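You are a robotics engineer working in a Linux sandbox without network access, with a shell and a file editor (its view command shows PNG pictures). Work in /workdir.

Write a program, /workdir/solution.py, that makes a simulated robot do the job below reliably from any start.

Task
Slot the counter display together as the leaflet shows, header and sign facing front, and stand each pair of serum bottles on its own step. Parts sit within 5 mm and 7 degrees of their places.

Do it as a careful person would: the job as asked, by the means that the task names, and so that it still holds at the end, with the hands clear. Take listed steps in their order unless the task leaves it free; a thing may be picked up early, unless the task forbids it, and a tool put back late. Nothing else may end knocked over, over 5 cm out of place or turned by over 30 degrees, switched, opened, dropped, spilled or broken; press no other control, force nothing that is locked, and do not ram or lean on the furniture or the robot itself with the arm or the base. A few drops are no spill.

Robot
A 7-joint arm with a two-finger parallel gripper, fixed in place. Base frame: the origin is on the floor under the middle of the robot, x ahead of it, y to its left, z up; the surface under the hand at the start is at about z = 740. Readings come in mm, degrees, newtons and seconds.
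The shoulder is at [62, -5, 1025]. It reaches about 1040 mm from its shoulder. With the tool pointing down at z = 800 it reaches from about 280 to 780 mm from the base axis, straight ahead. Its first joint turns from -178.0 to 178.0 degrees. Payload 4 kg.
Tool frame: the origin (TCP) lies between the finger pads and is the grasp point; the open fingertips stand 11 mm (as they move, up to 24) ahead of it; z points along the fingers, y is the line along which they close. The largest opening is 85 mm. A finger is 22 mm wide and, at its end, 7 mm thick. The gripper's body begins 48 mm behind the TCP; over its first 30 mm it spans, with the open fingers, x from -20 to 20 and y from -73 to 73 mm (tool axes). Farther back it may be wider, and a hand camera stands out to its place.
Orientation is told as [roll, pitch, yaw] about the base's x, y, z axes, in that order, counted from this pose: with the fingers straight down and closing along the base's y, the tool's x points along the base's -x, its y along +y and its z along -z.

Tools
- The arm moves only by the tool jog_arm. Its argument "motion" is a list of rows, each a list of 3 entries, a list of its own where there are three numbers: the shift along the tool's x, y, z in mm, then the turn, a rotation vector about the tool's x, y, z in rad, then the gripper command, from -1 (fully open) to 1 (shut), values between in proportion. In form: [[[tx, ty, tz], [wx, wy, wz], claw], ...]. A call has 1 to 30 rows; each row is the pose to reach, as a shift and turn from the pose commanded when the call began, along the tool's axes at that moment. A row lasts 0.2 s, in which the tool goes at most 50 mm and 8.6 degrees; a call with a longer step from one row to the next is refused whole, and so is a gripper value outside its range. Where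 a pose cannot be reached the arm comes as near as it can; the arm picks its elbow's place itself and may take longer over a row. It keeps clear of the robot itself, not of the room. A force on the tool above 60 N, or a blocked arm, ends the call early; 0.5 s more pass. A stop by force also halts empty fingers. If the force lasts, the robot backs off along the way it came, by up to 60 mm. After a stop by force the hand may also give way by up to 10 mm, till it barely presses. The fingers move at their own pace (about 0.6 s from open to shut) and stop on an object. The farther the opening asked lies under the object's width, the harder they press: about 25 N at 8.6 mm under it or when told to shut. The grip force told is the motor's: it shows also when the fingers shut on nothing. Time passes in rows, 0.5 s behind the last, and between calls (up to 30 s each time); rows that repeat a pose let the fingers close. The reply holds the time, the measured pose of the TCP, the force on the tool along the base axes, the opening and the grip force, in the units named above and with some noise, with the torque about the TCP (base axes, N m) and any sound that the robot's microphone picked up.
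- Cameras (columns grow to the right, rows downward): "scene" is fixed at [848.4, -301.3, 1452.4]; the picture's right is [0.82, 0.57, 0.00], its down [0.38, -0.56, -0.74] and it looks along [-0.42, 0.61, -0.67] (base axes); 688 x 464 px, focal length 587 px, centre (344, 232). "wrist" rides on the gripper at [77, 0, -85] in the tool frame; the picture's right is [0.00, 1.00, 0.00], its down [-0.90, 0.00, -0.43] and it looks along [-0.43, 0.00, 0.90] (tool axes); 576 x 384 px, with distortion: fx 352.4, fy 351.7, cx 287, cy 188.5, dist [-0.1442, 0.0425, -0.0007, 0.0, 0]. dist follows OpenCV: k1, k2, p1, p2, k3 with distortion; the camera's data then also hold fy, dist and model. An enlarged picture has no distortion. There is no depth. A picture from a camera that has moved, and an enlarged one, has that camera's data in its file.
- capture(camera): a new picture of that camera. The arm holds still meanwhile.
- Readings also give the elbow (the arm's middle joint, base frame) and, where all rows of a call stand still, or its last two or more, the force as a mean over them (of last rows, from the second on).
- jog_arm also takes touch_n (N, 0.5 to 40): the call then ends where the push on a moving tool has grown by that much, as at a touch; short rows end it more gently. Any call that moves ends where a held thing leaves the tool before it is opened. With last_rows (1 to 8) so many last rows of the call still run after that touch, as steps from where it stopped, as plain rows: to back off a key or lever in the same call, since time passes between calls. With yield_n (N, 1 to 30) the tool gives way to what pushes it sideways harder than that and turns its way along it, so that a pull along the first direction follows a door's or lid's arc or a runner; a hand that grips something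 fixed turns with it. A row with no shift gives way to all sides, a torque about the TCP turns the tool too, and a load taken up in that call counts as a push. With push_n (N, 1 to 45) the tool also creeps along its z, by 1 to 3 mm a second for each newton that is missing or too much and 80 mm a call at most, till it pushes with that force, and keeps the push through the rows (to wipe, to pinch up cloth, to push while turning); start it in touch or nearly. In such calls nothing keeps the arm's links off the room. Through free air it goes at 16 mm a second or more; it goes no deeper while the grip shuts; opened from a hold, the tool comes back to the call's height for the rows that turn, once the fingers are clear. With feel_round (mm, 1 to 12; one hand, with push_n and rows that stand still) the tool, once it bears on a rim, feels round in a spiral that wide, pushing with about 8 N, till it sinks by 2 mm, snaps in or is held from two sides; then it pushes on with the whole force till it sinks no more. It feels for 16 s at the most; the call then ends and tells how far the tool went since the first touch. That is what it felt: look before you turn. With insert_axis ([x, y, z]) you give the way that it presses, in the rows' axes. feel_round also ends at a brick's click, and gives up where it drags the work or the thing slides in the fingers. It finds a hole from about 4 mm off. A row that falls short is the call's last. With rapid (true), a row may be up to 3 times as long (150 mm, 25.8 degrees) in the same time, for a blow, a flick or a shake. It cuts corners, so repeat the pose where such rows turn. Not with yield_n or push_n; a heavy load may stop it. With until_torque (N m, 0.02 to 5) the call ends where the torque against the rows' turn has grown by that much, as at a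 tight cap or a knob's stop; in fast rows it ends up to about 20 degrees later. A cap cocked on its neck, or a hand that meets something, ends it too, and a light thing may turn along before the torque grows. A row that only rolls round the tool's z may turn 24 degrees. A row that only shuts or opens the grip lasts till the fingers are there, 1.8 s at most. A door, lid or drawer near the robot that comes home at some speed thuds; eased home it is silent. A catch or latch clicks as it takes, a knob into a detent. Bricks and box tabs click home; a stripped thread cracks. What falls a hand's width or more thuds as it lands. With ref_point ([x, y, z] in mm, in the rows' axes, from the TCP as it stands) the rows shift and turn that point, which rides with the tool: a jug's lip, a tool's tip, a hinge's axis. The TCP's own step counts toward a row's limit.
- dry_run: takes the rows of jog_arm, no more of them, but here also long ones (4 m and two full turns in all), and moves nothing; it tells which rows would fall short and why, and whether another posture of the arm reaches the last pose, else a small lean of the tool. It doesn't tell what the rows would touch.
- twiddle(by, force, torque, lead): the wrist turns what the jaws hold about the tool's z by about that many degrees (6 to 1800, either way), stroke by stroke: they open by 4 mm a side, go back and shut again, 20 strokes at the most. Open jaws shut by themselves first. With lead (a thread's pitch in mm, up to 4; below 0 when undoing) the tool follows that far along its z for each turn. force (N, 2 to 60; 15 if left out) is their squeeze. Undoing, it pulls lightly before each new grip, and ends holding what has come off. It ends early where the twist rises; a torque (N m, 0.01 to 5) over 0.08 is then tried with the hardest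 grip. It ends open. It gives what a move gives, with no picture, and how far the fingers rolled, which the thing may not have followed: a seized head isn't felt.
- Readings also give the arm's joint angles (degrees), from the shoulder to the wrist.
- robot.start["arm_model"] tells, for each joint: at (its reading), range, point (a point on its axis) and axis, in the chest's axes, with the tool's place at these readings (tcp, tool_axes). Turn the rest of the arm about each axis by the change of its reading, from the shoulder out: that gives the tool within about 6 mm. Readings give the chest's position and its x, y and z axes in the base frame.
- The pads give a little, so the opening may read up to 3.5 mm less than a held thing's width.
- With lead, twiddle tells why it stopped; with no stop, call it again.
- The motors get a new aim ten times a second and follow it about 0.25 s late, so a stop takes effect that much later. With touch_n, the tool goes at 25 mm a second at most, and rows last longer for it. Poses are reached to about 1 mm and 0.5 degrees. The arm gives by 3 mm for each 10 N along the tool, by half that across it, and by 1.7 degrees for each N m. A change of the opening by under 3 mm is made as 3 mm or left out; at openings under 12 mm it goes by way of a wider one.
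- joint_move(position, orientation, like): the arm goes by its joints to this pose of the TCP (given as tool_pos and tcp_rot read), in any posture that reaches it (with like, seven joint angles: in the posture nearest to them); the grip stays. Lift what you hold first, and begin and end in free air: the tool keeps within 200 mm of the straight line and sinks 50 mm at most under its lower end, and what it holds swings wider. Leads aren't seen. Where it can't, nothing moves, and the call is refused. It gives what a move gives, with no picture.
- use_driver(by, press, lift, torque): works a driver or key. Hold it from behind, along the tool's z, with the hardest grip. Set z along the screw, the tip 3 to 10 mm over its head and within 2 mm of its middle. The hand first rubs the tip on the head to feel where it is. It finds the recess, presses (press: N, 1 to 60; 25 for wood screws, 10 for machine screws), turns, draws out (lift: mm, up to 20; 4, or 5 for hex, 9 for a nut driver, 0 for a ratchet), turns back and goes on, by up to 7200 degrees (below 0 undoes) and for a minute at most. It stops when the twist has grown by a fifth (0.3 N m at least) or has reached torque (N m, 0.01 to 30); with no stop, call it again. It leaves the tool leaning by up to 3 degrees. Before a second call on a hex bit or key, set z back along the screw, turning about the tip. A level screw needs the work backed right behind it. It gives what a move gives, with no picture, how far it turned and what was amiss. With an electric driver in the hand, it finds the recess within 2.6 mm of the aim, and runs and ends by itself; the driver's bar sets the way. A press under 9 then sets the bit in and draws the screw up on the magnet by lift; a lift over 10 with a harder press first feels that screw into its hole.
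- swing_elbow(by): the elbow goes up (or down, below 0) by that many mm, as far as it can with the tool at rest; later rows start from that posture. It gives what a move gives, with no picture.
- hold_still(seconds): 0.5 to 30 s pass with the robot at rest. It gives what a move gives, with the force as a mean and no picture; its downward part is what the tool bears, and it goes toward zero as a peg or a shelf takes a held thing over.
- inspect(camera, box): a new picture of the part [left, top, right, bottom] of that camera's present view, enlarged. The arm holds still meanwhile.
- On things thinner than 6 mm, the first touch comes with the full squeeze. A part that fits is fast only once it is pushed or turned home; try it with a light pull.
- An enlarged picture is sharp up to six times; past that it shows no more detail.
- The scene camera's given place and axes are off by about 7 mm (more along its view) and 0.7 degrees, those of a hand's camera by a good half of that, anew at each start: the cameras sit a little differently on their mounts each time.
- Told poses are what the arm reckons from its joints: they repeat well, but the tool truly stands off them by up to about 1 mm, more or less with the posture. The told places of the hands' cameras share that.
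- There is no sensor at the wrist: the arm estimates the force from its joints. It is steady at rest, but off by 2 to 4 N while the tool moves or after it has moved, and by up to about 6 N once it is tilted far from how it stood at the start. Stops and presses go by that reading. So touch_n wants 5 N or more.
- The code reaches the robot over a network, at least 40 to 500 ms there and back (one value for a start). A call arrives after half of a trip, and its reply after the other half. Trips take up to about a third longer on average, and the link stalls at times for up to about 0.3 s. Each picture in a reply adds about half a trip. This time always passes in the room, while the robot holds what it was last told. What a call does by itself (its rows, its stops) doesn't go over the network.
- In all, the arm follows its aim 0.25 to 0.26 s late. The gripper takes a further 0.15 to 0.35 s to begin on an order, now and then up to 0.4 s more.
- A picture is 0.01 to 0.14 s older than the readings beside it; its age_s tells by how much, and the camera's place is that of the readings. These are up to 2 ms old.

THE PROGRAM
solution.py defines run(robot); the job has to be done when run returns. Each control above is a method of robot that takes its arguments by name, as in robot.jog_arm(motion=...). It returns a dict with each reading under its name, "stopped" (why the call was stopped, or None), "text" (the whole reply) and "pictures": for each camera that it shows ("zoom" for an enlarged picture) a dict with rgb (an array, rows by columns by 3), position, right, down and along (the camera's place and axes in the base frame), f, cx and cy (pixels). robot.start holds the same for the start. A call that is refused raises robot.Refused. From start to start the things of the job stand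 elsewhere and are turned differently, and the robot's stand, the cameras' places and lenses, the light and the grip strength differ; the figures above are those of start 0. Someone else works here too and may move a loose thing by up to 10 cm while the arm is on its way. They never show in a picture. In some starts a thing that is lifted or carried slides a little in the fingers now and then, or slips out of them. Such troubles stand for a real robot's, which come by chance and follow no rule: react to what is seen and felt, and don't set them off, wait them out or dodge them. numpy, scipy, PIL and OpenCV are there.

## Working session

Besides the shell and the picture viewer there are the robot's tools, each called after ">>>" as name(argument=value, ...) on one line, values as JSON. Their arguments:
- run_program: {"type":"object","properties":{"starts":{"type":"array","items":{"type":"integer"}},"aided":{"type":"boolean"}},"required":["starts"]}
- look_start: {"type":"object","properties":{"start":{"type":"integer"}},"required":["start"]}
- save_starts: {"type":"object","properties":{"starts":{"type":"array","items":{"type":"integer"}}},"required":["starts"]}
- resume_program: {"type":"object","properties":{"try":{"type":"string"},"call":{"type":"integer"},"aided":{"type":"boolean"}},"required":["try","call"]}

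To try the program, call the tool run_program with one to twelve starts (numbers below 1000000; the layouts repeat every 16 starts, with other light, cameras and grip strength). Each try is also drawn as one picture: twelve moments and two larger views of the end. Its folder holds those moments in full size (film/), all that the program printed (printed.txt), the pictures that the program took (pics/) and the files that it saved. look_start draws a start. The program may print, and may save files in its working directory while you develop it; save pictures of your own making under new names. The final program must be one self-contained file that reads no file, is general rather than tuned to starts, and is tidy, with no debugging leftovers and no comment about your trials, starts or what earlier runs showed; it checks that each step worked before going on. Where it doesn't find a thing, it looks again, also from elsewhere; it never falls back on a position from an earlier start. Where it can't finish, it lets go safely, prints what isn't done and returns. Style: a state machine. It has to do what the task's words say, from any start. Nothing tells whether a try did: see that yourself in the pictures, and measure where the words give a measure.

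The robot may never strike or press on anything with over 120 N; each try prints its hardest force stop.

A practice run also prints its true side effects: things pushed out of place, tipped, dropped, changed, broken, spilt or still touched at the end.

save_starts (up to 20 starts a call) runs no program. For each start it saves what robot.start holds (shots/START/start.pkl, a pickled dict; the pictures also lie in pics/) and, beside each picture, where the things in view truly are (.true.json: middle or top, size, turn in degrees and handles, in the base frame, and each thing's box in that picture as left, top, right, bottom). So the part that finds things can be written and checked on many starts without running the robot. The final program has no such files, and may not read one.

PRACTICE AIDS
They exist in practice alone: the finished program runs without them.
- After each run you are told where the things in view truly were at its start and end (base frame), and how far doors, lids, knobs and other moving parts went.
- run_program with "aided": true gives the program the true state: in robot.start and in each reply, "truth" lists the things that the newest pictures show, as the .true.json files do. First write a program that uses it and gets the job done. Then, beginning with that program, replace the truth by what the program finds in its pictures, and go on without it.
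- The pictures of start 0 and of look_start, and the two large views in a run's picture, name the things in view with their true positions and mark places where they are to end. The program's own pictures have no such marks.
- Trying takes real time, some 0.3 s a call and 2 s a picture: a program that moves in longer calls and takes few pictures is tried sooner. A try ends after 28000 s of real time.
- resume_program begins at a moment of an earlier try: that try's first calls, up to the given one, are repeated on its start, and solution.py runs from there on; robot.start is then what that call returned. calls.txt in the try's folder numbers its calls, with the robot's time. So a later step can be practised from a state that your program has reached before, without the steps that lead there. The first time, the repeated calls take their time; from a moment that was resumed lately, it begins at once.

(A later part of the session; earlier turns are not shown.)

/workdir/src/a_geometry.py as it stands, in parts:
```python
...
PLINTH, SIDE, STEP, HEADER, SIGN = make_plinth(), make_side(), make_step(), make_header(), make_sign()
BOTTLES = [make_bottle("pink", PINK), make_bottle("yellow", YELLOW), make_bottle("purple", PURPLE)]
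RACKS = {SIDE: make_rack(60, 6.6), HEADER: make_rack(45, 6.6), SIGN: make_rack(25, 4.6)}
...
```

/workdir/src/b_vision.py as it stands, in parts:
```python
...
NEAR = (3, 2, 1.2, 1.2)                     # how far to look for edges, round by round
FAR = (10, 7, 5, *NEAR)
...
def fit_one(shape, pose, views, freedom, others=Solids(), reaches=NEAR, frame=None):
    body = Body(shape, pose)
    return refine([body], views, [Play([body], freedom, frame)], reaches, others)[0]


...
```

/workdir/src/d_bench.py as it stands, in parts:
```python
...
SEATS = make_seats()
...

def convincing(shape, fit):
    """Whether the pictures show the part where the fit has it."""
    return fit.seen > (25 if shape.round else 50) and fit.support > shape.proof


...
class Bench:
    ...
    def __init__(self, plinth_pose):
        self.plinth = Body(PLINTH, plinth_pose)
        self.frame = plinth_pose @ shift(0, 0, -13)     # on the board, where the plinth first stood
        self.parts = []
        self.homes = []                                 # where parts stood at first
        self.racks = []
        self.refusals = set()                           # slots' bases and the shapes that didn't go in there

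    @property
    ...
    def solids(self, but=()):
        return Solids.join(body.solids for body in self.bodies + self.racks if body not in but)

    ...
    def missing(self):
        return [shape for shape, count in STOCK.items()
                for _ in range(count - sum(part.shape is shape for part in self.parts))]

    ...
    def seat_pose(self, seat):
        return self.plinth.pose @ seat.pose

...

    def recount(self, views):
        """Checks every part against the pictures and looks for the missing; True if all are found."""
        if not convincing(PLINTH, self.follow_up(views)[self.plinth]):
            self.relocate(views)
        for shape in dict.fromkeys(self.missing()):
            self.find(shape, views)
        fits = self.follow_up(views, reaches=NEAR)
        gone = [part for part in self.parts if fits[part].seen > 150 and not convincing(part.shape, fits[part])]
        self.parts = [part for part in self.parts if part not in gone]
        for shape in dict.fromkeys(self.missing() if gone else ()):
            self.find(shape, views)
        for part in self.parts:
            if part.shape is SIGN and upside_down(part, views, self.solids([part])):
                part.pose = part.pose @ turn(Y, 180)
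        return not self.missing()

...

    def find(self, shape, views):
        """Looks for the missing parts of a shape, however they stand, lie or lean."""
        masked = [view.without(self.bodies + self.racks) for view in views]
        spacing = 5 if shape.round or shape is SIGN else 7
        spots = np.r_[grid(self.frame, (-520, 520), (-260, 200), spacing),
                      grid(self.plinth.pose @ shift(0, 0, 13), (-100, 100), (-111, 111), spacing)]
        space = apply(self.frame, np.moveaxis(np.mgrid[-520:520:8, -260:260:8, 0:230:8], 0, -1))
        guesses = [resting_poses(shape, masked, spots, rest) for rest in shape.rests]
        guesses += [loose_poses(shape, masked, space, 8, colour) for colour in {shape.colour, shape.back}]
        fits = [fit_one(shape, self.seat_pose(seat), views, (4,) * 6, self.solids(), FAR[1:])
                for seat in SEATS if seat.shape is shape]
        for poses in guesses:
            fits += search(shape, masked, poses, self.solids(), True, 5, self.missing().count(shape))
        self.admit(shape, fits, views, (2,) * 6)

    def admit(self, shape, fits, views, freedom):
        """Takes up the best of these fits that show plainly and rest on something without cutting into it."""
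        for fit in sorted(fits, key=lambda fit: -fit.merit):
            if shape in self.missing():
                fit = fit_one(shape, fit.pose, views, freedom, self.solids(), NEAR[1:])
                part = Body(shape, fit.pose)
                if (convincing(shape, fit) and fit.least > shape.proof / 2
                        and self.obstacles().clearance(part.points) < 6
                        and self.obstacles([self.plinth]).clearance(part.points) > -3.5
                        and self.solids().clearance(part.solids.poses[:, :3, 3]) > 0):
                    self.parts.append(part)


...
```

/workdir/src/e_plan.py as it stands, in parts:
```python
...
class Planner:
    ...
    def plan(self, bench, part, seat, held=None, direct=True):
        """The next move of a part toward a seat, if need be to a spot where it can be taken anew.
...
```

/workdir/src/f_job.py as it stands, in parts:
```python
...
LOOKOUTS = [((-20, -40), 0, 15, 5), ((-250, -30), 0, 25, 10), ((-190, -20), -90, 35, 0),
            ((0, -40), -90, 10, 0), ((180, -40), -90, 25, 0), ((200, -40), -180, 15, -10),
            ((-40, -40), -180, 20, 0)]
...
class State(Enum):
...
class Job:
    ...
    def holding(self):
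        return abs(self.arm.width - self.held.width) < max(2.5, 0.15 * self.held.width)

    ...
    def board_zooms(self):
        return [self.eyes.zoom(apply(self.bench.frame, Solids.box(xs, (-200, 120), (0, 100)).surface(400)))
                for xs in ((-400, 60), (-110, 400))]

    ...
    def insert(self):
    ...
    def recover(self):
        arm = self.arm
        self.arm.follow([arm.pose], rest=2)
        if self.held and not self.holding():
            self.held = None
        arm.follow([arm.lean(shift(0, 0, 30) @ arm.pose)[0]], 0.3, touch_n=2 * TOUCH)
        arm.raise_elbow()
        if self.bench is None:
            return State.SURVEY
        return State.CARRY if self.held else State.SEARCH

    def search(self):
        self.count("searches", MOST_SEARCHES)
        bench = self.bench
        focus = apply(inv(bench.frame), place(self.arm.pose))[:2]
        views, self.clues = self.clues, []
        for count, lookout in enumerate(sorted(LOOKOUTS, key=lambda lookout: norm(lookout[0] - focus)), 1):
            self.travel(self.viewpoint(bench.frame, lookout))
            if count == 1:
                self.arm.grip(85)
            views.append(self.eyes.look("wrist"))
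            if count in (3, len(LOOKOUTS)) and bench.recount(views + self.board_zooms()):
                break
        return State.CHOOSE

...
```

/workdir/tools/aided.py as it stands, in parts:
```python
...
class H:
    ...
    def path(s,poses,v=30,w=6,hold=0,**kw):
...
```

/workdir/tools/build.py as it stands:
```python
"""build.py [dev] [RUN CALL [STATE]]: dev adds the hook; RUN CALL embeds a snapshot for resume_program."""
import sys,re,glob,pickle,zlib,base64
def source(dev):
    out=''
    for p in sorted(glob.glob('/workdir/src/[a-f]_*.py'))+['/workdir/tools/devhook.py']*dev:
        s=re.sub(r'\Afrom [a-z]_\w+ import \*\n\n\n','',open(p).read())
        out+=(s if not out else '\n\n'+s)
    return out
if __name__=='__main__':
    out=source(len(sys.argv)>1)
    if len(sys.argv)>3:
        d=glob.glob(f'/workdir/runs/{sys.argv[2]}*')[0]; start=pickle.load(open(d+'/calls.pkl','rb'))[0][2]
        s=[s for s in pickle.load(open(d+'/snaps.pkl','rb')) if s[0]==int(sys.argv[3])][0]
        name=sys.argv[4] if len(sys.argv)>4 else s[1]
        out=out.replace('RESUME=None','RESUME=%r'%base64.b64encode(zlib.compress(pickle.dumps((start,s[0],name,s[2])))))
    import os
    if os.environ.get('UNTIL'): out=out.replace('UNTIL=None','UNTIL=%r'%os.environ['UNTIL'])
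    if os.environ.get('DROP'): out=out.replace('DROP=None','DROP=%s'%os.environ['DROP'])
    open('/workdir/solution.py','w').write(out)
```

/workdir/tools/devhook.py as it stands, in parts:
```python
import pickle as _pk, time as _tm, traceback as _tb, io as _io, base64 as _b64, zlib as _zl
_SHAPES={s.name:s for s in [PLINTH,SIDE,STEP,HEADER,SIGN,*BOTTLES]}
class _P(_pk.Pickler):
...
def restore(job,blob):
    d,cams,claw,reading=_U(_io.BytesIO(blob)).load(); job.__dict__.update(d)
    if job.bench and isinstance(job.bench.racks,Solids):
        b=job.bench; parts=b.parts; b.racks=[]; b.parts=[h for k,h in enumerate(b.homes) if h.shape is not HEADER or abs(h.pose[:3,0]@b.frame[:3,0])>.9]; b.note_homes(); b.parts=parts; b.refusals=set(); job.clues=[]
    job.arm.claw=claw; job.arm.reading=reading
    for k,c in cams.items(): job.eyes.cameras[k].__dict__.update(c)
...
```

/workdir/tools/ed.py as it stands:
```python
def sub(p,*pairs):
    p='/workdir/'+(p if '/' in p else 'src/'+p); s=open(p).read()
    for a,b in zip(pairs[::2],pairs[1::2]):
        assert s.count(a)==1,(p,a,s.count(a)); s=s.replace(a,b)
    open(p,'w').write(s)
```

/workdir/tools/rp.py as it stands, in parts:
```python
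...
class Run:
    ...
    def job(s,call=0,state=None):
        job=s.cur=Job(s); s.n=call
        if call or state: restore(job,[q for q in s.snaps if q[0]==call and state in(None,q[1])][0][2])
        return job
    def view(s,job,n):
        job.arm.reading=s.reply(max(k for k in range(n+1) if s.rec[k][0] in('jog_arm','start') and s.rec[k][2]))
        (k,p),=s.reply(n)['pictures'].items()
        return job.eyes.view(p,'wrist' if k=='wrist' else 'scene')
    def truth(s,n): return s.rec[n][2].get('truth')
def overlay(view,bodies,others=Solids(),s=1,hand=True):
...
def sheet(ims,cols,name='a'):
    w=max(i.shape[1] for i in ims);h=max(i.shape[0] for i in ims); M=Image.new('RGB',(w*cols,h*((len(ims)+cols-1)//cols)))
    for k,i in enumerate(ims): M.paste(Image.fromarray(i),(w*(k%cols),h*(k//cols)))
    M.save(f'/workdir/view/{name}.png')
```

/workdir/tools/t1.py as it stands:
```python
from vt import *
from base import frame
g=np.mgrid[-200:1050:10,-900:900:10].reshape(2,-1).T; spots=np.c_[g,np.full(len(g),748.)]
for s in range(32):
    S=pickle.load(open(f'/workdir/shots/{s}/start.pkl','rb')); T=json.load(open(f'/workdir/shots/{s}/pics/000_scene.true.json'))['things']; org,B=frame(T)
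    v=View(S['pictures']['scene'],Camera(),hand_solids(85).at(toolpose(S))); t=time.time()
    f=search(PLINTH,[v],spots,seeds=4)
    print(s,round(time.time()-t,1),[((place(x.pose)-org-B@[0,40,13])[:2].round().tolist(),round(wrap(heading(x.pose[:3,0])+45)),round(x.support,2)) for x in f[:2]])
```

```bash
cd /workdir && cat tools/rp.py; cat tools/ed.py; cat /tmp/t1.py
```

```text
"""Offline replay helpers: r=Run('013_start4'); job=r.job(call[,state]); r.view(job,call)."""
import sys,glob,pickle,types,time,os
sys.path.insert(0,'/workdir/tools'); import build
S=types.ModuleType('S'); sys.modules['S']=S; exec(compile(build.source(True),'/workdir/solution.py','exec'),S.__dict__)
globals().update({k:v for k,v in S.__dict__.items() if not k.startswith('__')})
from PIL import Image
np.set_printoptions(suppress=True,precision=2,linewidth=170)
class Diverged(Exception): pass
class Run:
    Refused=type('Refused',(Exception,),{})
    def __init__(s,name):
        s.d=glob.glob(f'/workdir/runs/{name}*')[0] if '_' not in name else f'/workdir/runs/{name}'
        s.rec=pickle.load(open(s.d+'/calls.pkl','rb')); s.n=0
        s.snaps=pickle.load(open(s.d+'/snaps.pkl','rb')) if os.path.exists(s.d+'/snaps.pkl') else []
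        fs=sorted(glob.glob(s.d+'/pics/*.png'),key=lambda f:int(os.path.basename(f).split('_')[0]))
        calls=[n for n,c in enumerate(s.rec) if n and c[2] and c[2]['pictures']]
        s.files={n:[f] for n,f in zip(calls[::-1],fs[::-1])}; s.files[0]=fs[:2]
        s.start=s.reply(0)
    def reply(s,n):
        r=dict(s.rec[n][2]); P={}
        for k,p in r['pictures'].items():
            f=[q for q in s.files.get(n,[]) if q.endswith(k+'.png')]
            P[k]={**p,'rgb':np.array(Image.open(f[0]).convert('RGB')) if f else np.full((464,688,3) if k=='scene' else (384,576,3),128,np.uint8)}
        r['pictures']=P; return r
    def take(s,kind):
        """next recorded reply of this kind; moves may be split differently"""
        if kind=='jog_arm':
            if s.n+1<len(s.rec) and s.rec[s.n+1][0]==kind: s.n+=1
            return s.reply(max(k for k in range(s.n+1) if s.rec[k][0] in('jog_arm','start')))
        s.n+=1
        while s.rec[s.n][0]=='jog_arm': s.n+=1; s.cur.arm.reading=s.reply(s.n-1)
        if s.rec[s.n][0]!=kind: raise Diverged((s.n,kind))
        return s.reply(s.n)
    def jog_arm(s,**k): return s.take('jog_arm')
    def capture(s,**k): return s.take('capture')
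    def inspect(s,**k): return s.take('inspect')
    def job(s,call=0,state=None):
        job=s.cur=Job(s); s.n=call
        if call or state: restore(job,[q for q in s.snaps if q[0]==call and state in(None,q[1])][0][2])
        return job
    def view(s,job,n):
        job.arm.reading=s.reply(max(k for k in range(n+1) if s.rec[k][0] in('jog_arm','start') and s.rec[k][2]))
        (k,p),=s.reply(n)['pictures'].items()
        return job.eyes.view(p,'wrist' if k=='wrist' else 'scene')
    def truth(s,n): return s.rec[n][2].get('truth')
def overlay(view,bodies,others=Solids(),s=1,hand=True):
    im=cv2.resize(np.clip(view.image*view.camera.gains*1.2,0,255).astype(np.uint8),None,fx=s,fy=s,interpolation=cv2.INTER_CUBIC)
    if hand:
        cs,_=cv2.findContours(cv2.resize((~view.clear[CUT]).astype(np.uint8),None,fx=s,fy=s),cv2.RETR_LIST,cv2.CHAIN_APPROX_NONE); cv2.drawContours(im,cs,-1,(255,0,255),1)
    for b in bodies:
        m=match_edges(b.shape,b.pose,view,Solids.join([others]+[o.solids for o in bodies if o is not b]),1.2)
        if m is None: continue
        ok=(m[4]>.25)&(abs(m[2])<.5+2*m[3])
        for p,o in zip(view.project(m[0]),ok): cv2.circle(im,tuple(np.round(((p+.5)*s-.5)*16).astype(int)),14,(0,255,0) if o else (255,0,0),-1,cv2.LINE_AA,4)
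    return im
def sheet(ims,cols,name='a'):
    w=max(i.shape[1] for i in ims);h=max(i.shape[0] for i in ims); M=Image.new('RGB',(w*cols,h*((len(ims)+cols-1)//cols)))
    for k,i in enumerate(ims): M.paste(Image.fromarray(i),(w*(k%cols),h*(k//cols)))
    M.save(f'/workdir/view/{name}.png')
def sub(p,*pairs):
    p='/workdir/'+(p if '/' in p else 'src/'+p); s=open(p).read()
    for a,b in zip(pairs[::2],pairs[1::2]):
        assert s.count(a)==1,(p,a,s.count(a)); s=s.replace(a,b)
    open(p,'w').write(s)
import sys; sys.path.insert(0,'tools')
from rp import *
for s in (SIDE,STEP,HEADER,SIGN,BOTTLES[0]):
    t=time.time(); print(s.name,len(usual_grasps(s)),len(all_grasps(s)),round(time.time()-t,1))
for name,call in (('016_start115',368),('016_start121',176),('016_start122',58)):
    r=Run(name); job=r.job(call,'search'); b=job.bench
    end=[q[0] for q in r.snaps if q[0]>call][0]
    views=[r.view(job,n) for n in range(call+1,end+1) if r.rec[n][0] in('capture','inspect')]
    t=time.time(); ok=b.recount(views); print(name,len(views),ok,round(time.time()-t,1))
    for p in b.parts:
        if not b.at_home(p) and not any(b.occupant(s) is p for s in SEATS):
            tr=min([x for x in r.truth(end) if p.shape.name.split()[-1] in x['name']],key=lambda x:norm(x['centre']-place(p.pose)))
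            print('  ',p.shape.name,apply(inv(b.frame),place(p.pose)),round(angle(p.pose[:3,2],Z)),'err',place(p.pose)-tr['centre'],tr['tilt'])
    t=time.time(); st=job.choose(); p=job.plan; print('  ',st,round(time.time()-t,1))
    if p: print('  ',p.cost,p.target.name,p.grasp.width,p.grasp.skims,[round(angle((q.pose@p.grasp.pose)[:3,2],-Z)) for q in(p.source,p.target)],apply(inv(b.frame),place(p.target.pose)))
```

```bash
cd /workdir && sed -n 76,86p runs/019_start115/log.txt | cut -c1-200; cat > /tmp/t2.py <<'E'
import sys; sys.path.insert(0,'tools')
from rp import *
r=Run('019_start122')
for n in range(170,180):
    c=r.rec[n]; print(n,c[0],len(c[1].get('motion',[])),c[2]['tool_pos'],c[2]['tcp_rot'],c[2]['joint angles'],c[2]['stopped'],[l for l in c[2]['text'].split('\n') if 'short' in l or 'reach' in l][:2])
print(r.rec[177][2]['text'][:900]); print(r.rec[177][1]['motion'][-1])
r=Run('019_start115'); job=r.job(355,'search'); b=job.bench
views=[r.view(job,n) for n in range(356,365) if r.rec[n][0] in('capture','inspect')]
b.recount(views)
s=[p for p in b.parts if p.shape is SIGN]
f=fit_one(SIGN,s[0].pose,views,(1,)*6,b.solids(s),NEAR[1:]); print(f.seen,f.support,f.least)
print([ (t['centre'],t['tilt']) for t in r.truth(364) if 'sign' in t['name']], len(views))
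sheet([overlay(v,s,b.solids(s)) for v in views],3)
E
python /tmp/t2.py
```

```text
317 555s grasp>carry w 4.0
326 560s aim>carry slip(2.3 -1.0 -2.7 -0.6 0.5 0.5) fit 328/0.89 err(1.3 -1.6 -0.3) tilt 1/0 | base fit 1884/0.89 err(2.7 -1.2 -0.9) tilt 0/0
329 568s aim>insert slip(0.3 2.4 5.4 0.7 -2.8 -0.3) fit 282/0.94 err(1.9 -1.2 -1.1) tilt 3/3 | base fit 735/0.89 err(2.7 -2.5 -0.6) tilt 0/0
331 577s insert>release stops [1.9] left 1.9 F(-0.2 -1.0 0.4) probes 7
338 580s verify>choose misfit(-1.3 0.9 1.0) 0.3 fit 294/0.95 err(2.3 -1.6 -1.6) tilt 0/0
340 580s choose>approach sign cost 5.0 to 'sign' lean 0.0 0.0 tilt 0 0 w4
340 585s approach>grasp  fit 291/0.96 err(2.4 -1.6 -1.7) tilt 0/0
344 598s grasp>carry w 0.0
   ! 353 stopped in row 1: the held thing left the tool; the commanded pose is  [] F [1.2, -2.4, -1.2] w 0.0
352 600s carry>EXC 
353 604s recover>search 
170 jog_arm 1 [515.5, 610.2, 864.7] [-8.7, -5.0, 135.6] [55.1, 70.9, 25.7, 18.5, -28.9, 83.5, -91.8] None []
171 jog_arm 4 [517.4, 613.9, 825.9] [-8.1, -5.0, 135.9] [55.0, 74.1, 25.2, 18.2, -29.0, 81.1, -91.4] None []
172 jog_arm 1 [517.4, 614.6, 827.6] [-8.2, -5.0, 135.8] [54.9, 74.3, 25.2, 17.3, -29.0, 81.6, -91.7] None []
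173 jog_arm 1 [517.2, 614.8, 827.0] [-8.0, -4.9, 135.5] [54.9, 74.5, 25.3, 17.0, -28.9, 81.9, -92.2] None []
174 jog_arm 1 [517.7, 615.4, 827.8] [-8.0, -4.9, 135.5] [54.7, 74.9, 25.3, 15.7, -28.9, 82.5, -92.6] None []
175 jog_arm 1 [517.7, 615.3, 823.1] [-8.0, -4.9, 136.0] [54.7, 75.0, 25.2, 16.4, -28.9, 81.9, -91.9] None []
176 jog_arm 4 [515.4, 615.4, 826.3] [-7.7, -5.1, 135.8] [54.6, 75.0, 25.1, 15.7, -29.0, 82.7, -92.2] None []
177 jog_arm 3 [515.3, 613.3, 828.0] [-7.7, -4.0, 135.7] [55.4, 74.3, 25.5, 17.1, -28.2, 82.3, -92.4] None []
178 jog_arm 3 [515.6, 612.9, 828.4] [-8.1, -4.2, 135.8] [55.6, 73.4, 25.4, 19.4, -28.2, 80.8, -91.6] None []
179 jog_arm 3 [517.8, 613.5, 867.7] [-9.4, -5.1, 135.8] [54.9, 71.0, 25.0, 17.9, -28.3, 83.1, -91.9] None []
clock: 278.8
tool_pos: [515.3, 613.3, 828.0]
tcp_rot: [-7.7, -4.0, 135.7]
ft_force: [-0.9, 3.4, -8.0]
wrist_torque: [-0.42, 0.24, 0.08]
width: 6.0
grasp_force: 32.8
joint angles: [55.4, 74.3, 25.5, 17.1, -28.2, 82.3, -92.4]
elbow: [296.0, 330.1, 1136.0]
joints allow a turn about the tool's z of: [80.0, -270.0]
chest position: [0.1, 0.1, 1024.8]
chest axes: [[1.0, 0.0, -0.0001], [0.0, 1.0, -0.0002], [0.0001, 0.0002, 1.0]]
[[0.08885620299858488, -1.2095074852910557, -13.935407889716316], [0.008989371576319358, 0.003082620115916466, 0.0011782239830278153], 1.0]Traceback (most recent call last):
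  File "/tmp/t2.py", line 7, in <module>
    r=Run('019_start115'); job=r.job(355,'search'); b=job.bench
                               ~~~~~^^^^^^^^^^^^^^
  File "/workdir/tools/rp.py", line 39, in job
    if call or state: restore(job,[q for q in s.snaps if q[0]==call and state in(None,q[1])][0][2])
                      ~~~~~~~^^^^^^^^^^^^^^^^^^^^^^^^^^^^^^^^^^^^^^^^^^^^^^^^^^^^^^^^^^^^^^^^^^^^^^
  File "/workdir/solution.py", line 2040, in restore
    d,cams,claw,reading=_U(_io.BytesIO(blob)).load(); job.__dict__.update(d)
                        ~~~~~~~~~~~~~~~~~~~~~~~~~~^^
  File "/workdir/solution.py", line 2035, in persistent_load
    def persistent_load(s,p): return _SHAPES[p[1]] if p[0]=='shape' else SEATS[p[1]] if p[0]=='seat' else globals()[p[1]]
                                     ~~~~~~~^^^^^^
KeyError: 'rack'
```

View /workdir/view/a.png

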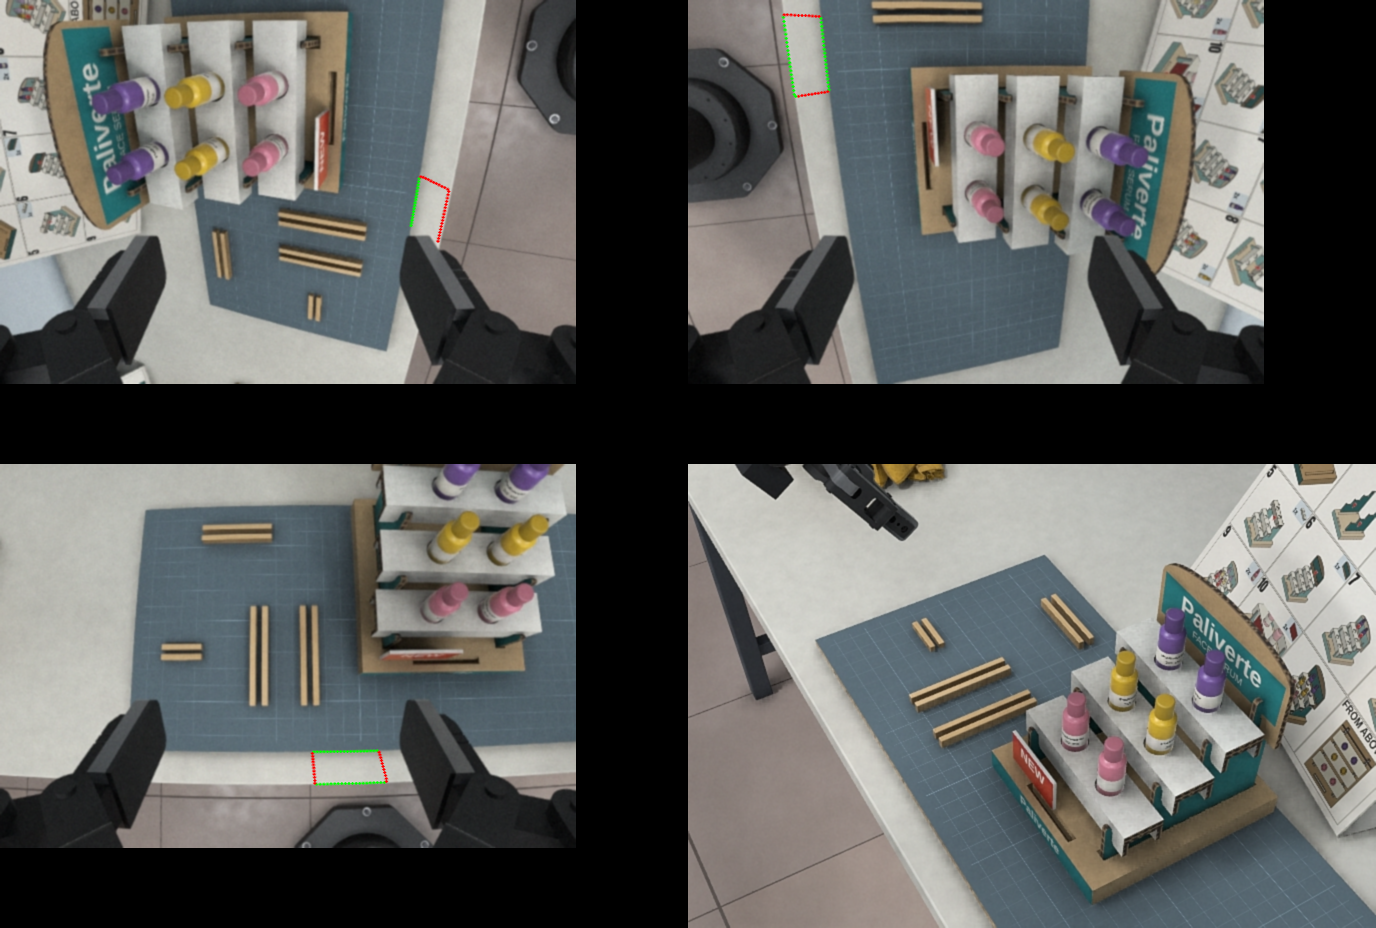

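```bash
cd /workdir && PYTHONPATH=tools python - <<'E'
from ed import sub
sub('tools/devhook.py',"_SHAPES={s.name:s for s in [PLINTH,SIDE,STEP,HEADER,SIGN,*BOTTLES]}","_SHAPES={s.name:s for s in [PLINTH,SIDE,STEP,HEADER,SIGN,*BOTTLES,RACKS[SIDE]]}",
"    job.arm.claw=claw;","    if job.bench:\n        for r,h in zip(job.bench.racks,[h for h in job.bench.homes if h.shape in RACKS]): r.shape=RACKS[h.shape]\n    job.arm.claw=claw;")
E
sed -i '3,6d' /tmp/t2.py; python /tmp/t2.py; grep -n "sign cost" -A12 runs/019_start115/log.txt | head -8 | cut -c1-200
```

```text
370.4219064543897 0.5553255551313953 0.46497237597898305
[([276.0, 576.0, 769.0], 11)] 5
74:313 534s choose>approach sign cost 5.1 to 'sign' lean 0.0 0.0 tilt 1 0 w4
75-313 542s approach>grasp  fit 441/0.98 err(3.3 -0.9 -3.3) tilt 1/0
76-317 555s grasp>carry w 4.0
77-326 560s aim>carry slip(2.3 -1.0 -2.7 -0.6 0.5 0.5) fit 328/0.89 err(1.3 -1.6 -0.3) tilt 1/0 | base fit 1884/0.89 err(2.7 -1.2 -0.9) tilt 0/0
78-329 568s aim>insert slip(0.3 2.4 5.4 0.7 -2.8 -0.3) fit 282/0.94 err(1.9 -1.2 -1.1) tilt 3/3 | base fit 735/0.89 err(2.7 -2.5 -0.6) tilt 0/0
79-331 577s insert>release stops [1.9] left 1.9 F(-0.2 -1.0 0.4) probes 7
80-338 580s verify>choose misfit(-1.3 0.9 1.0) 0.3 fit 294/0.95 err(2.3 -1.6 -1.6) tilt 0/0
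81:340 580s choose>approach sign cost 5.0 to 'sign' lean 0.0 0.0 tilt 0 0 w4
```

View /workdir/view/a.png

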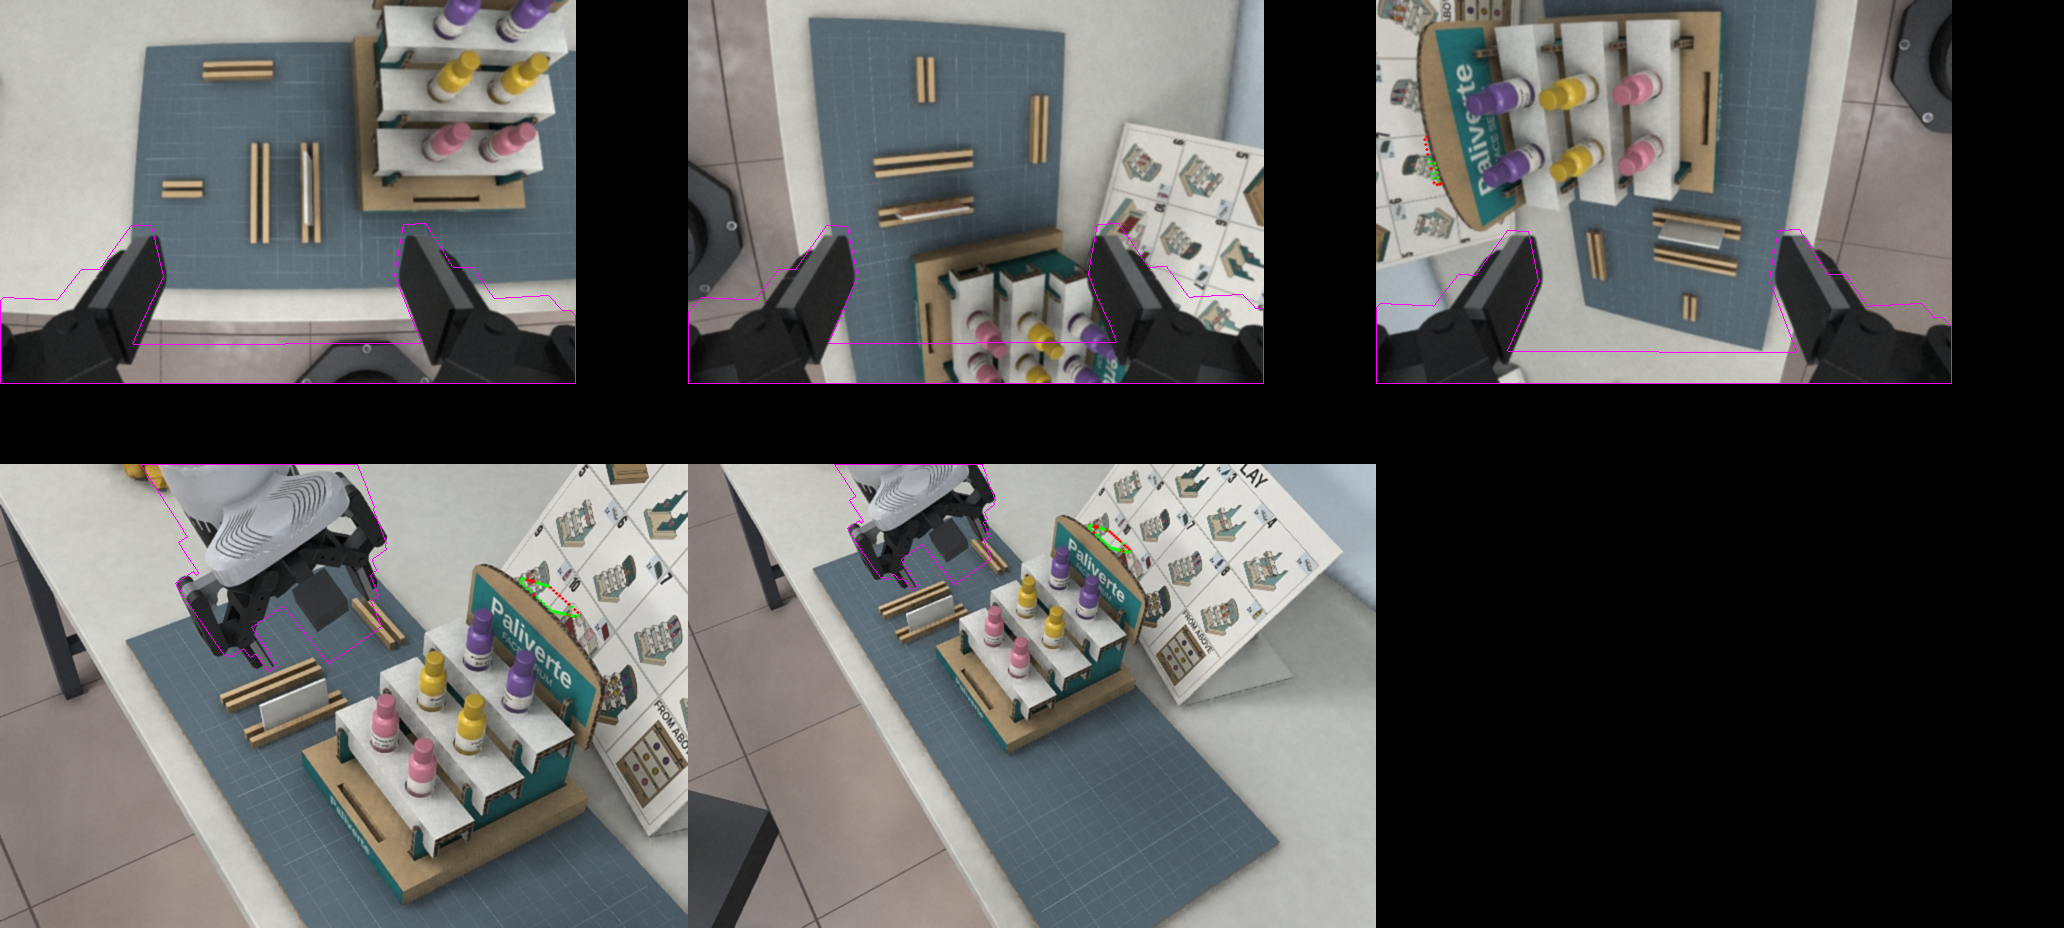

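```bash
cd /workdir && PYTHONPATH=tools python - <<'E'
from ed import sub
sub('d_bench.py',
"        self.racks = []\n","        self.racks = []\n        self.traces = []                                # the Spots between which a part was last lost\n",
'''    def recount(self, views):
        """Checks every part against the pictures and looks for the missing; True if all are found."""''',
'''    def recount(self, views, plainly=0.0):
        """Checks every part against the pictures and looks for the missing; True if all are found.

        A missing part has to show by so much more plainly than one that is where it was.
        """''',
"""        for shape in dict.fromkeys(self.missing()):
            self.find(shape, views)""","""        for shape in dict.fromkeys(self.missing()):
            self.find(shape, views, plainly)""",
"""        for shape in dict.fromkeys(self.missing() if gone else ()):
            self.find(shape, views)""","""        for shape in dict.fromkeys(self.missing() if gone else ()):
            self.find(shape, views, plainly)""",
"def find(self, shape, views):","def find(self, shape, views, plainly):",
"""        fits = [fit_one(shape, self.seat_pose(seat), views, (4,) * 6, self.solids(), FAR[1:])
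                for seat in SEATS if seat.shape is shape]
""","""        likely = [self.seat_pose(seat) for seat in SEATS if seat.shape is shape]
        likely += [spot.pose for spot in self.traces if spot.shape is shape]
        fits = [fit_one(shape, pose, views, (5,) * 6, self.solids(), FAR[1:]) for pose in likely]
""",
"self.admit(shape, fits, views, (2,) * 6)","self.admit(shape, fits, views, (2,) * 6, plainly)",
"def admit(self, shape, fits, views, freedom):","def admit(self, shape, fits, views, freedom, plainly=0.0):",
"if (convincing(shape, fit) and fit.least > shape.proof / 2","if (convincing(shape, fit, plainly) and fit.least > shape.proof / 2",
"def convincing(shape, fit):","def convincing(shape, fit, plainly=0.0):",
"and fit.support > shape.proof\n","and fit.support > shape.proof + plainly * (1 - shape.proof)\n")
sub('f_job.py',
"""        if self.held and not self.holding():
            self.held = None
""","""        if self.held and not self.holding():
            self.held = None
            self.bench.traces = [spot for spot in (self.plan.source, self.plan.target) if spot]
""",
"""            if count in (3, len(LOOKOUTS)) and bench.recount(views + self.board_zooms()):
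                break
        return State.CHOOSE""","""            if count == 3 and bench.recount(views + self.board_zooms(), 0.35):
                return State.CHOOSE
        bench.recount(views + self.board_zooms())
        return State.CHOOSE""")
sub('tools/devhook.py',"    if job.bench:\n","    if job.bench:\n        job.bench.__dict__.setdefault('traces',[])\n")
E
DROP="(2,{'step':.5,'bottle':.3,'sign':.7})" python tools/build.py dev
```

```text
(no output)
```

>>> run_program(starts=[0,1,3,5,8,13], aided=true)

```text
start 0: the program ran to its end; ended at 782 s after 489 calls; force stops 0; side effects: none; picture: runs/020_start0/film.png
truly, at the start (base frame, mm): display side middle [313.0, 397.0, 824.0], turned -45.0 degrees; display side middle [270.0, 440.0, 824.0], turned -45.0 degrees; display step middle [712.0, 217.0, 763.0], turned -45.0 degrees; serum bottle middle [429.0, 168.0, 782.0], turned -20.0 degrees; serum bottle middle [313.0, 301.0, 782.0], turned -23.0 degrees; display step middle [655.0, 161.0, 763.0], turned -45.0 degrees; serum bottle middle [511.0, 86.0, 782.0], turned 30.0 degrees; serum bottle middle [400.0, 219.0, 782.0], turned -45.0 degrees; display step middle [599.0, 104.0, 763.0], turned -45.0 degrees; serum bottle middle [346.0, 250.0, 782.0], turned -70.0 degrees; serum bottle middle [470.0, 127.0, 782.0], turned 5.0 degrees; display header middle [362.0, 574.0, 800.0], turned -45.0 degrees; display sign middle [206.0, 511.0, 769.0], turned -45.0 degrees; display plinth middle [486.0, 345.0, 761.0], turned -45.0 degrees; display work board middle [458.0, 316.0, 750.0], turned -45.0 degrees
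truly, at the end (base frame, mm): display side middle [542.0, 304.0, 830.0], turned -45.0 degrees; display side middle [443.0, 404.0, 830.0], turned -46.0 degrees; display step middle [524.0, 386.0, 867.0], turned -45.0 degrees; serum bottle middle [471.0, 288.0, 850.0], turned -14.0 degrees; serum bottle middle [427.0, 334.0, 850.0], turned -25.0 degrees; display step middle [486.0, 349.0, 837.0], turned -45.0 degrees; serum bottle middle [509.0, 326.0, 880.0], turned 48.0 degrees; serum bottle middle [464.0, 372.0, 880.0], turned -34.0 degrees; display step middle [449.0, 311.0, 807.0], turned -45.0 degrees; serum bottle middle [502.0, 409.0, 910.0], turned -66.0 degrees; serum bottle middle [547.0, 363.0, 910.0], turned 38.0 degrees; display header middle [549.0, 409.0, 912.0], turned -45.0 degrees; display sign middle [416.0, 278.0, 781.0], turned -45.0 degrees; display work board middle [458.0, 316.0, 750.0], turned -45.0 degrees; display plinth middle [486.0, 347.0, 761.0], turned -45.0 degrees
The display stands complete.

start 1: the program ran to its end; ended at 684 s after 373 calls; force stops 0; side effects: none; picture: runs/020_start1/film.png
truly, at the start (base frame, mm): display side middle [383.0, 397.0, 824.0], turned -45.0 degrees; display side middle [341.0, 440.0, 824.0], turned -45.0 degrees; display step middle [783.0, 217.0, 763.0], turned -45.0 degrees; serum bottle middle [499.0, 185.0, 782.0], turned -29.0 degrees; serum bottle middle [367.0, 291.0, 782.0], turned 71.0 degrees; display step middle [726.0, 161.0, 763.0], turned -45.0 degrees; serum bottle middle [581.0, 86.0, 782.0], turned 30.0 degrees; serum bottle middle [458.0, 209.0, 782.0], turned -45.0 degrees; display step middle [670.0, 104.0, 763.0], turned -45.0 degrees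; serum bottle middle [417.0, 250.0, 782.0], turned -70.0 degrees; serum bottle middle [540.0, 127.0, 782.0], turned 5.0 degrees; display header middle [433.0, 574.0, 800.0], turned -45.0 degrees; display sign middle [277.0, 511.0, 769.0], turned -45.0 degrees
truly, at the end (base frame, mm): display side middle [607.0, 313.0, 830.0], turned -45.0 degrees; display side middle [507.0, 411.0, 830.0], turned -45.0 degrees; display step middle [658.0, 192.0, 776.0], turned -14.0 degrees; serum bottle middle [499.0, 185.0, 782.0], turned -29.0 degrees; serum bottle middle [367.0, 291.0, 782.0], turned 71.0 degrees; display step middle [551.0, 357.0, 837.0], turned -45.0 degrees; serum bottle middle [581.0, 86.0, 782.0], turned 30.0 degrees; serum bottle middle [458.0, 209.0, 782.0], turned -45.0 degrees; display step middle [516.0, 317.0, 807.0], turned -45.0 degrees; serum bottle middle [417.0, 250.0, 782.0], turned -70.0 degrees; serum bottle middle [540.0, 127.0, 782.0], turned 5.0 degrees; display header middle [433.0, 574.0, 800.0], turned -45.0 degrees; display sign middle [277.0, 511.0, 769.0], turned -45.0 degrees; display plinth middle [555.0, 350.0, 761.0], turned -45.0 degrees; display work board middle [528.0, 316.0, 750.0], turned -45.0 degrees; display leaflet middle [659.0, 599.0, 873.0], turned -41.0 degrees
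Stopped: too many grasps of the middle step
Not done: right side, left side, middle step, top step, header, left purple bottle, right purple bottle, left yellow bottle, right yellow bottle, left pink bottle, right pink bottle, sign

start 3: the program ran to its end; ended at 694 s after 411 calls; force stops 0; side effects: none; picture: runs/020_start3/film.png
truly, at the start (base frame, mm): display side middle [277.0, 574.0, 824.0], turned -45.0 degrees; display side middle [235.0, 617.0, 824.0], turned -45.0 degrees; display step middle [677.0, 394.0, 763.0], turned -45.0 degrees; serum bottle middle [393.0, 345.0, 782.0], turned -20.0 degrees; serum bottle middle [252.0, 500.0, 782.0], turned -98.0 degrees; display step middle [620.0, 337.0, 763.0], turned -45.0 degrees; serum bottle middle [475.0, 263.0, 782.0], turned 30.0 degrees; serum bottle middle [358.0, 399.0, 782.0], turned 75.0 degrees; display step middle [564.0, 281.0, 763.0], turned -45.0 degrees; serum bottle middle [311.0, 427.0, 782.0], turned -70.0 degrees; serum bottle middle [434.0, 304.0, 782.0], turned 5.0 degrees; display header middle [327.0, 751.0, 800.0], turned -45.0 degrees; display sign middle [171.0, 687.0, 769.0], turned -45.0 degrees; display work board middle [422.0, 493.0, 750.0], turned -45.0 degrees; display plinth middle [451.0, 522.0, 761.0], turned -45.0 degrees
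truly, at the end (base frame, mm): display side middle [506.0, 477.0, 830.0], turned -45.0 degrees; display side middle [406.0, 575.0, 830.0], turned -44.0 degrees; display step middle [487.0, 558.0, 867.0], turned 136.0 degrees; serum bottle middle [392.0, 344.0, 782.0], turned -20.0 degrees; serum bottle middle [251.0, 498.0, 782.0], turned -98.0 degrees; display step middle [450.0, 520.0, 837.0], turned 136.0 degrees; serum bottle middle [496.0, 227.0, 761.0], turned 32.0 degrees; serum bottle middle [357.0, 397.0, 782.0], turned 75.0 degrees; display step middle [413.0, 482.0, 807.0], turned 135.0 degrees; serum bottle middle [336.0, 369.0, 761.0], turned 50.0 degrees; serum bottle middle [463.0, 580.0, 910.0], turned 160.0 degrees; display header middle [511.0, 582.0, 912.0], turned -45.0 degrees; display sign middle [169.0, 685.0, 769.0], turned -45.0 degrees; display work board middle [421.0, 491.0, 750.0], turned -45.0 degrees; display plinth middle [450.0, 520.0, 761.0], turned -44.0 degrees
Stopped: too many looks for a way to take the right purple bottle
Not done: right purple bottle, left yellow bottle, right yellow bottle, left pink bottle, right pink bottle, sign

start 5: the program ran to its end; ended at 703 s after 429 calls; force stops 0; side effects: none; picture: runs/020_start5/film.png
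truly, at the start (base frame, mm): display side middle [313.0, 468.0, 824.0], turned -45.0 degrees; display side middle [270.0, 511.0, 824.0], turned -45.0 degrees; display step middle [712.0, 288.0, 763.0], turned -45.0 degrees; serum bottle middle [429.0, 239.0, 782.0], turned -20.0 degrees; serum bottle middle [305.0, 362.0, 782.0], turned -95.0 degrees; display step middle [655.0, 231.0, 763.0], turned -45.0 degrees; serum bottle middle [491.0, 149.0, 782.0], turned 39.0 degrees; serum bottle middle [387.0, 280.0, 782.0], turned -45.0 degrees; display step middle [590.0, 201.0, 763.0], turned 137.0 degrees; serum bottle middle [346.0, 321.0, 782.0], turned -70.0 degrees; serum bottle middle [470.0, 198.0, 782.0], turned 5.0 degrees; display header middle [362.0, 645.0, 800.0], turned -45.0 degrees; display sign middle [206.0, 581.0, 769.0], turned -45.0 degrees; display work board middle [457.0, 387.0, 750.0], turned -45.0 degrees; display plinth middle [486.0, 416.0, 761.0], turned -45.0 degrees
truly, at the end (base frame, mm): display side middle [546.0, 373.0, 830.0], turned -45.0 degrees; display side middle [447.0, 472.0, 830.0], turned -45.0 degrees; display step middle [528.0, 454.0, 867.0], turned -45.0 degrees; serum bottle middle [429.0, 239.0, 782.0], turned -20.0 degrees; serum bottle middle [298.0, 341.0, 761.0], turned -10.0 degrees; display step middle [491.0, 416.0, 837.0], turned -45.0 degrees; serum bottle middle [514.0, 394.0, 880.0], turned 69.0 degrees; serum bottle middle [468.0, 439.0, 880.0], turned -42.0 degrees; display step middle [454.0, 379.0, 807.0], turned 135.0 degrees; serum bottle middle [506.0, 477.0, 910.0], turned -70.0 degrees; serum bottle middle [551.0, 432.0, 910.0], turned 21.0 degrees; display header middle [552.0, 479.0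, 912.0], turned -45.0 degrees; display sign middle [207.0, 581.0, 769.0], turned -45.0 degrees; display work board middle [458.0, 387.0, 750.0], turned -45.0 degrees; display plinth middle [489.0, 416.0, 761.0], turned -45.0 degrees
Stopped: too many stopped moves
Not done: left pink bottle, right pink bottle, sign

start 8: the program ran to its end; ended at 446 s after 197 calls; force stops 0; side effects: none; picture: runs/020_start8/film.png
truly, at the start (base frame, mm): display side middle [383.0, 468.0, 824.0], turned -45.0 degrees; display side middle [341.0, 511.0, 824.0], turned -45.0 degrees; display step middle [783.0, 288.0, 763.0], turned -45.0 degrees; serum bottle middle [499.0, 239.0, 782.0], turned -20.0 degrees; serum bottle middle [376.0, 362.0, 782.0], turned -95.0 degrees; display step middle [726.0, 231.0, 763.0], turned -45.0 degrees; serum bottle middle [581.0, 157.0, 782.0], turned 30.0 degrees; serum bottle middle [458.0, 280.0, 782.0], turned -45.0 degrees; display step middle [670.0, 175.0, 763.0], turned -45.0 degrees; serum bottle middle [417.0, 321.0, 782.0], turned -70.0 degrees; serum bottle middle [540.0, 198.0, 782.0], turned 5.0 degrees; display header middle [433.0, 645.0, 800.0], turned -45.0 degrees; display sign middle [277.0, 581.0, 769.0], turned -45.0 degrees
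truly, at the end (base frame, mm): display side middle [523.0, 467.0, 842.0], turned -52.0 degrees; display side middle [507.0, 484.0, 830.0], turned -42.0 degrees; display step middle [783.0, 288.0, 763.0], turned -45.0 degrees; serum bottle middle [499.0, 239.0, 782.0], turned -20.0 degrees; serum bottle middle [376.0, 362.0, 782.0], turned -95.0 degrees; display step middle [565.0, 414.0, 829.0], turned -45.0 degrees; serum bottle middle [581.0, 157.0, 782.0], turned 30.0 degrees; serum bottle middle [458.0, 280.0, 782.0], turned -45.0 degrees; display step middle [431.0, 471.0, 806.0], turned -50.0 degrees; serum bottle middle [417.0, 321.0, 782.0], turned -70.0 degrees; serum bottle middle [540.0, 198.0, 782.0], turned 5.0 degrees; display header middle [433.0, 645.0, 800.0], turned -45.0 degrees; display sign middle [277.0, 581.0, 769.0], turned -45.0 degrees; display plinth middle [558.0, 425.0, 761.0], turned -42.0 degrees; display work board middle [528.0, 387.0, 750.0], turned -45.0 degrees; display leaflet middle [734.0, 629.0, 873.0], turned -47.0 degrees
Stopped: too many looks for the plinth
Not done: right side, left side, middle step, top step, header, left purple bottle, right purple bottle, left yellow bottle, right yellow bottle, left pink bottle, right pink bottle, sign

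start 13: the program ran to its end; ended at 615 s after 306 calls; force stops 0; side effects: none; picture: runs/020_start13/film.png
truly, at the start (base frame, mm): display side middle [206.0, 503.0, 824.0], turned -45.0 degrees; display side middle [164.0, 546.0, 824.0], turned -45.0 degrees; display step middle [606.0, 323.0, 763.0], turned -45.0 degrees; serum bottle middle [341.0, 281.0, 782.0], turned 108.0 degrees; serum bottle middle [199.0, 397.0, 782.0], turned -95.0 degrees; display step middle [549.0, 267.0, 763.0], turned -45.0 degrees; serum bottle middle [404.0, 192.0, 782.0], turned 30.0 degrees; serum bottle middle [282.0, 330.0, 782.0], turned -7.0 degrees; display step middle [493.0, 210.0, 763.0], turned -45.0 degrees; serum bottle middle [248.0, 375.0, 782.0], turned 91.0 degrees; serum bottle middle [363.0, 233.0, 782.0], turned 5.0 degrees; display header middle [256.0, 680.0, 800.0], turned -45.0 degrees; display sign middle [100.0, 617.0, 769.0], turned -45.0 degrees; display work board middle [351.0, 422.0, 750.0], turned -45.0 degrees; display plinth middle [380.0, 451.0, 761.0], turned -45.0 degrees
truly, at the end (base frame, mm): display side middle [438.0, 408.0, 830.0], turned -45.0 degrees; display side middle [339.0, 507.0, 830.0], turned -45.0 degrees; display step middle [420.0, 489.0, 867.0], turned 135.0 degrees; serum bottle middle [341.0, 281.0, 782.0], turned 108.0 degrees; serum bottle middle [199.0, 397.0, 782.0], turned -95.0 degrees; display step middle [383.0, 451.0, 837.0], turned 136.0 degrees; serum bottle middle [404.0, 192.0, 782.0], turned 30.0 degrees; serum bottle middle [282.0, 330.0, 782.0], turned -7.0 degrees; display step middle [346.0, 413.0, 807.0], turned 135.0 degrees; serum bottle middle [442.0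, 467.0, 910.0], turned 80.0 degrees; serum bottle middle [398.0, 512.0, 910.0], turned 25.0 degrees; display header middle [444.0, 514.0, 912.0], turned -45.0 degrees; display sign middle [100.0, 617.0, 769.0], turned -45.0 degrees; display plinth middle [381.0, 451.0, 761.0], turned -45.0 degrees; display work board middle [351.0, 422.0, 750.0], turned -45.0 degrees
Stopped: too many looks for a way to take the right purple bottle
Not done: right purple bottle, left yellow bottle, right yellow bottle, left pink bottle, right pink bottle, sign
```

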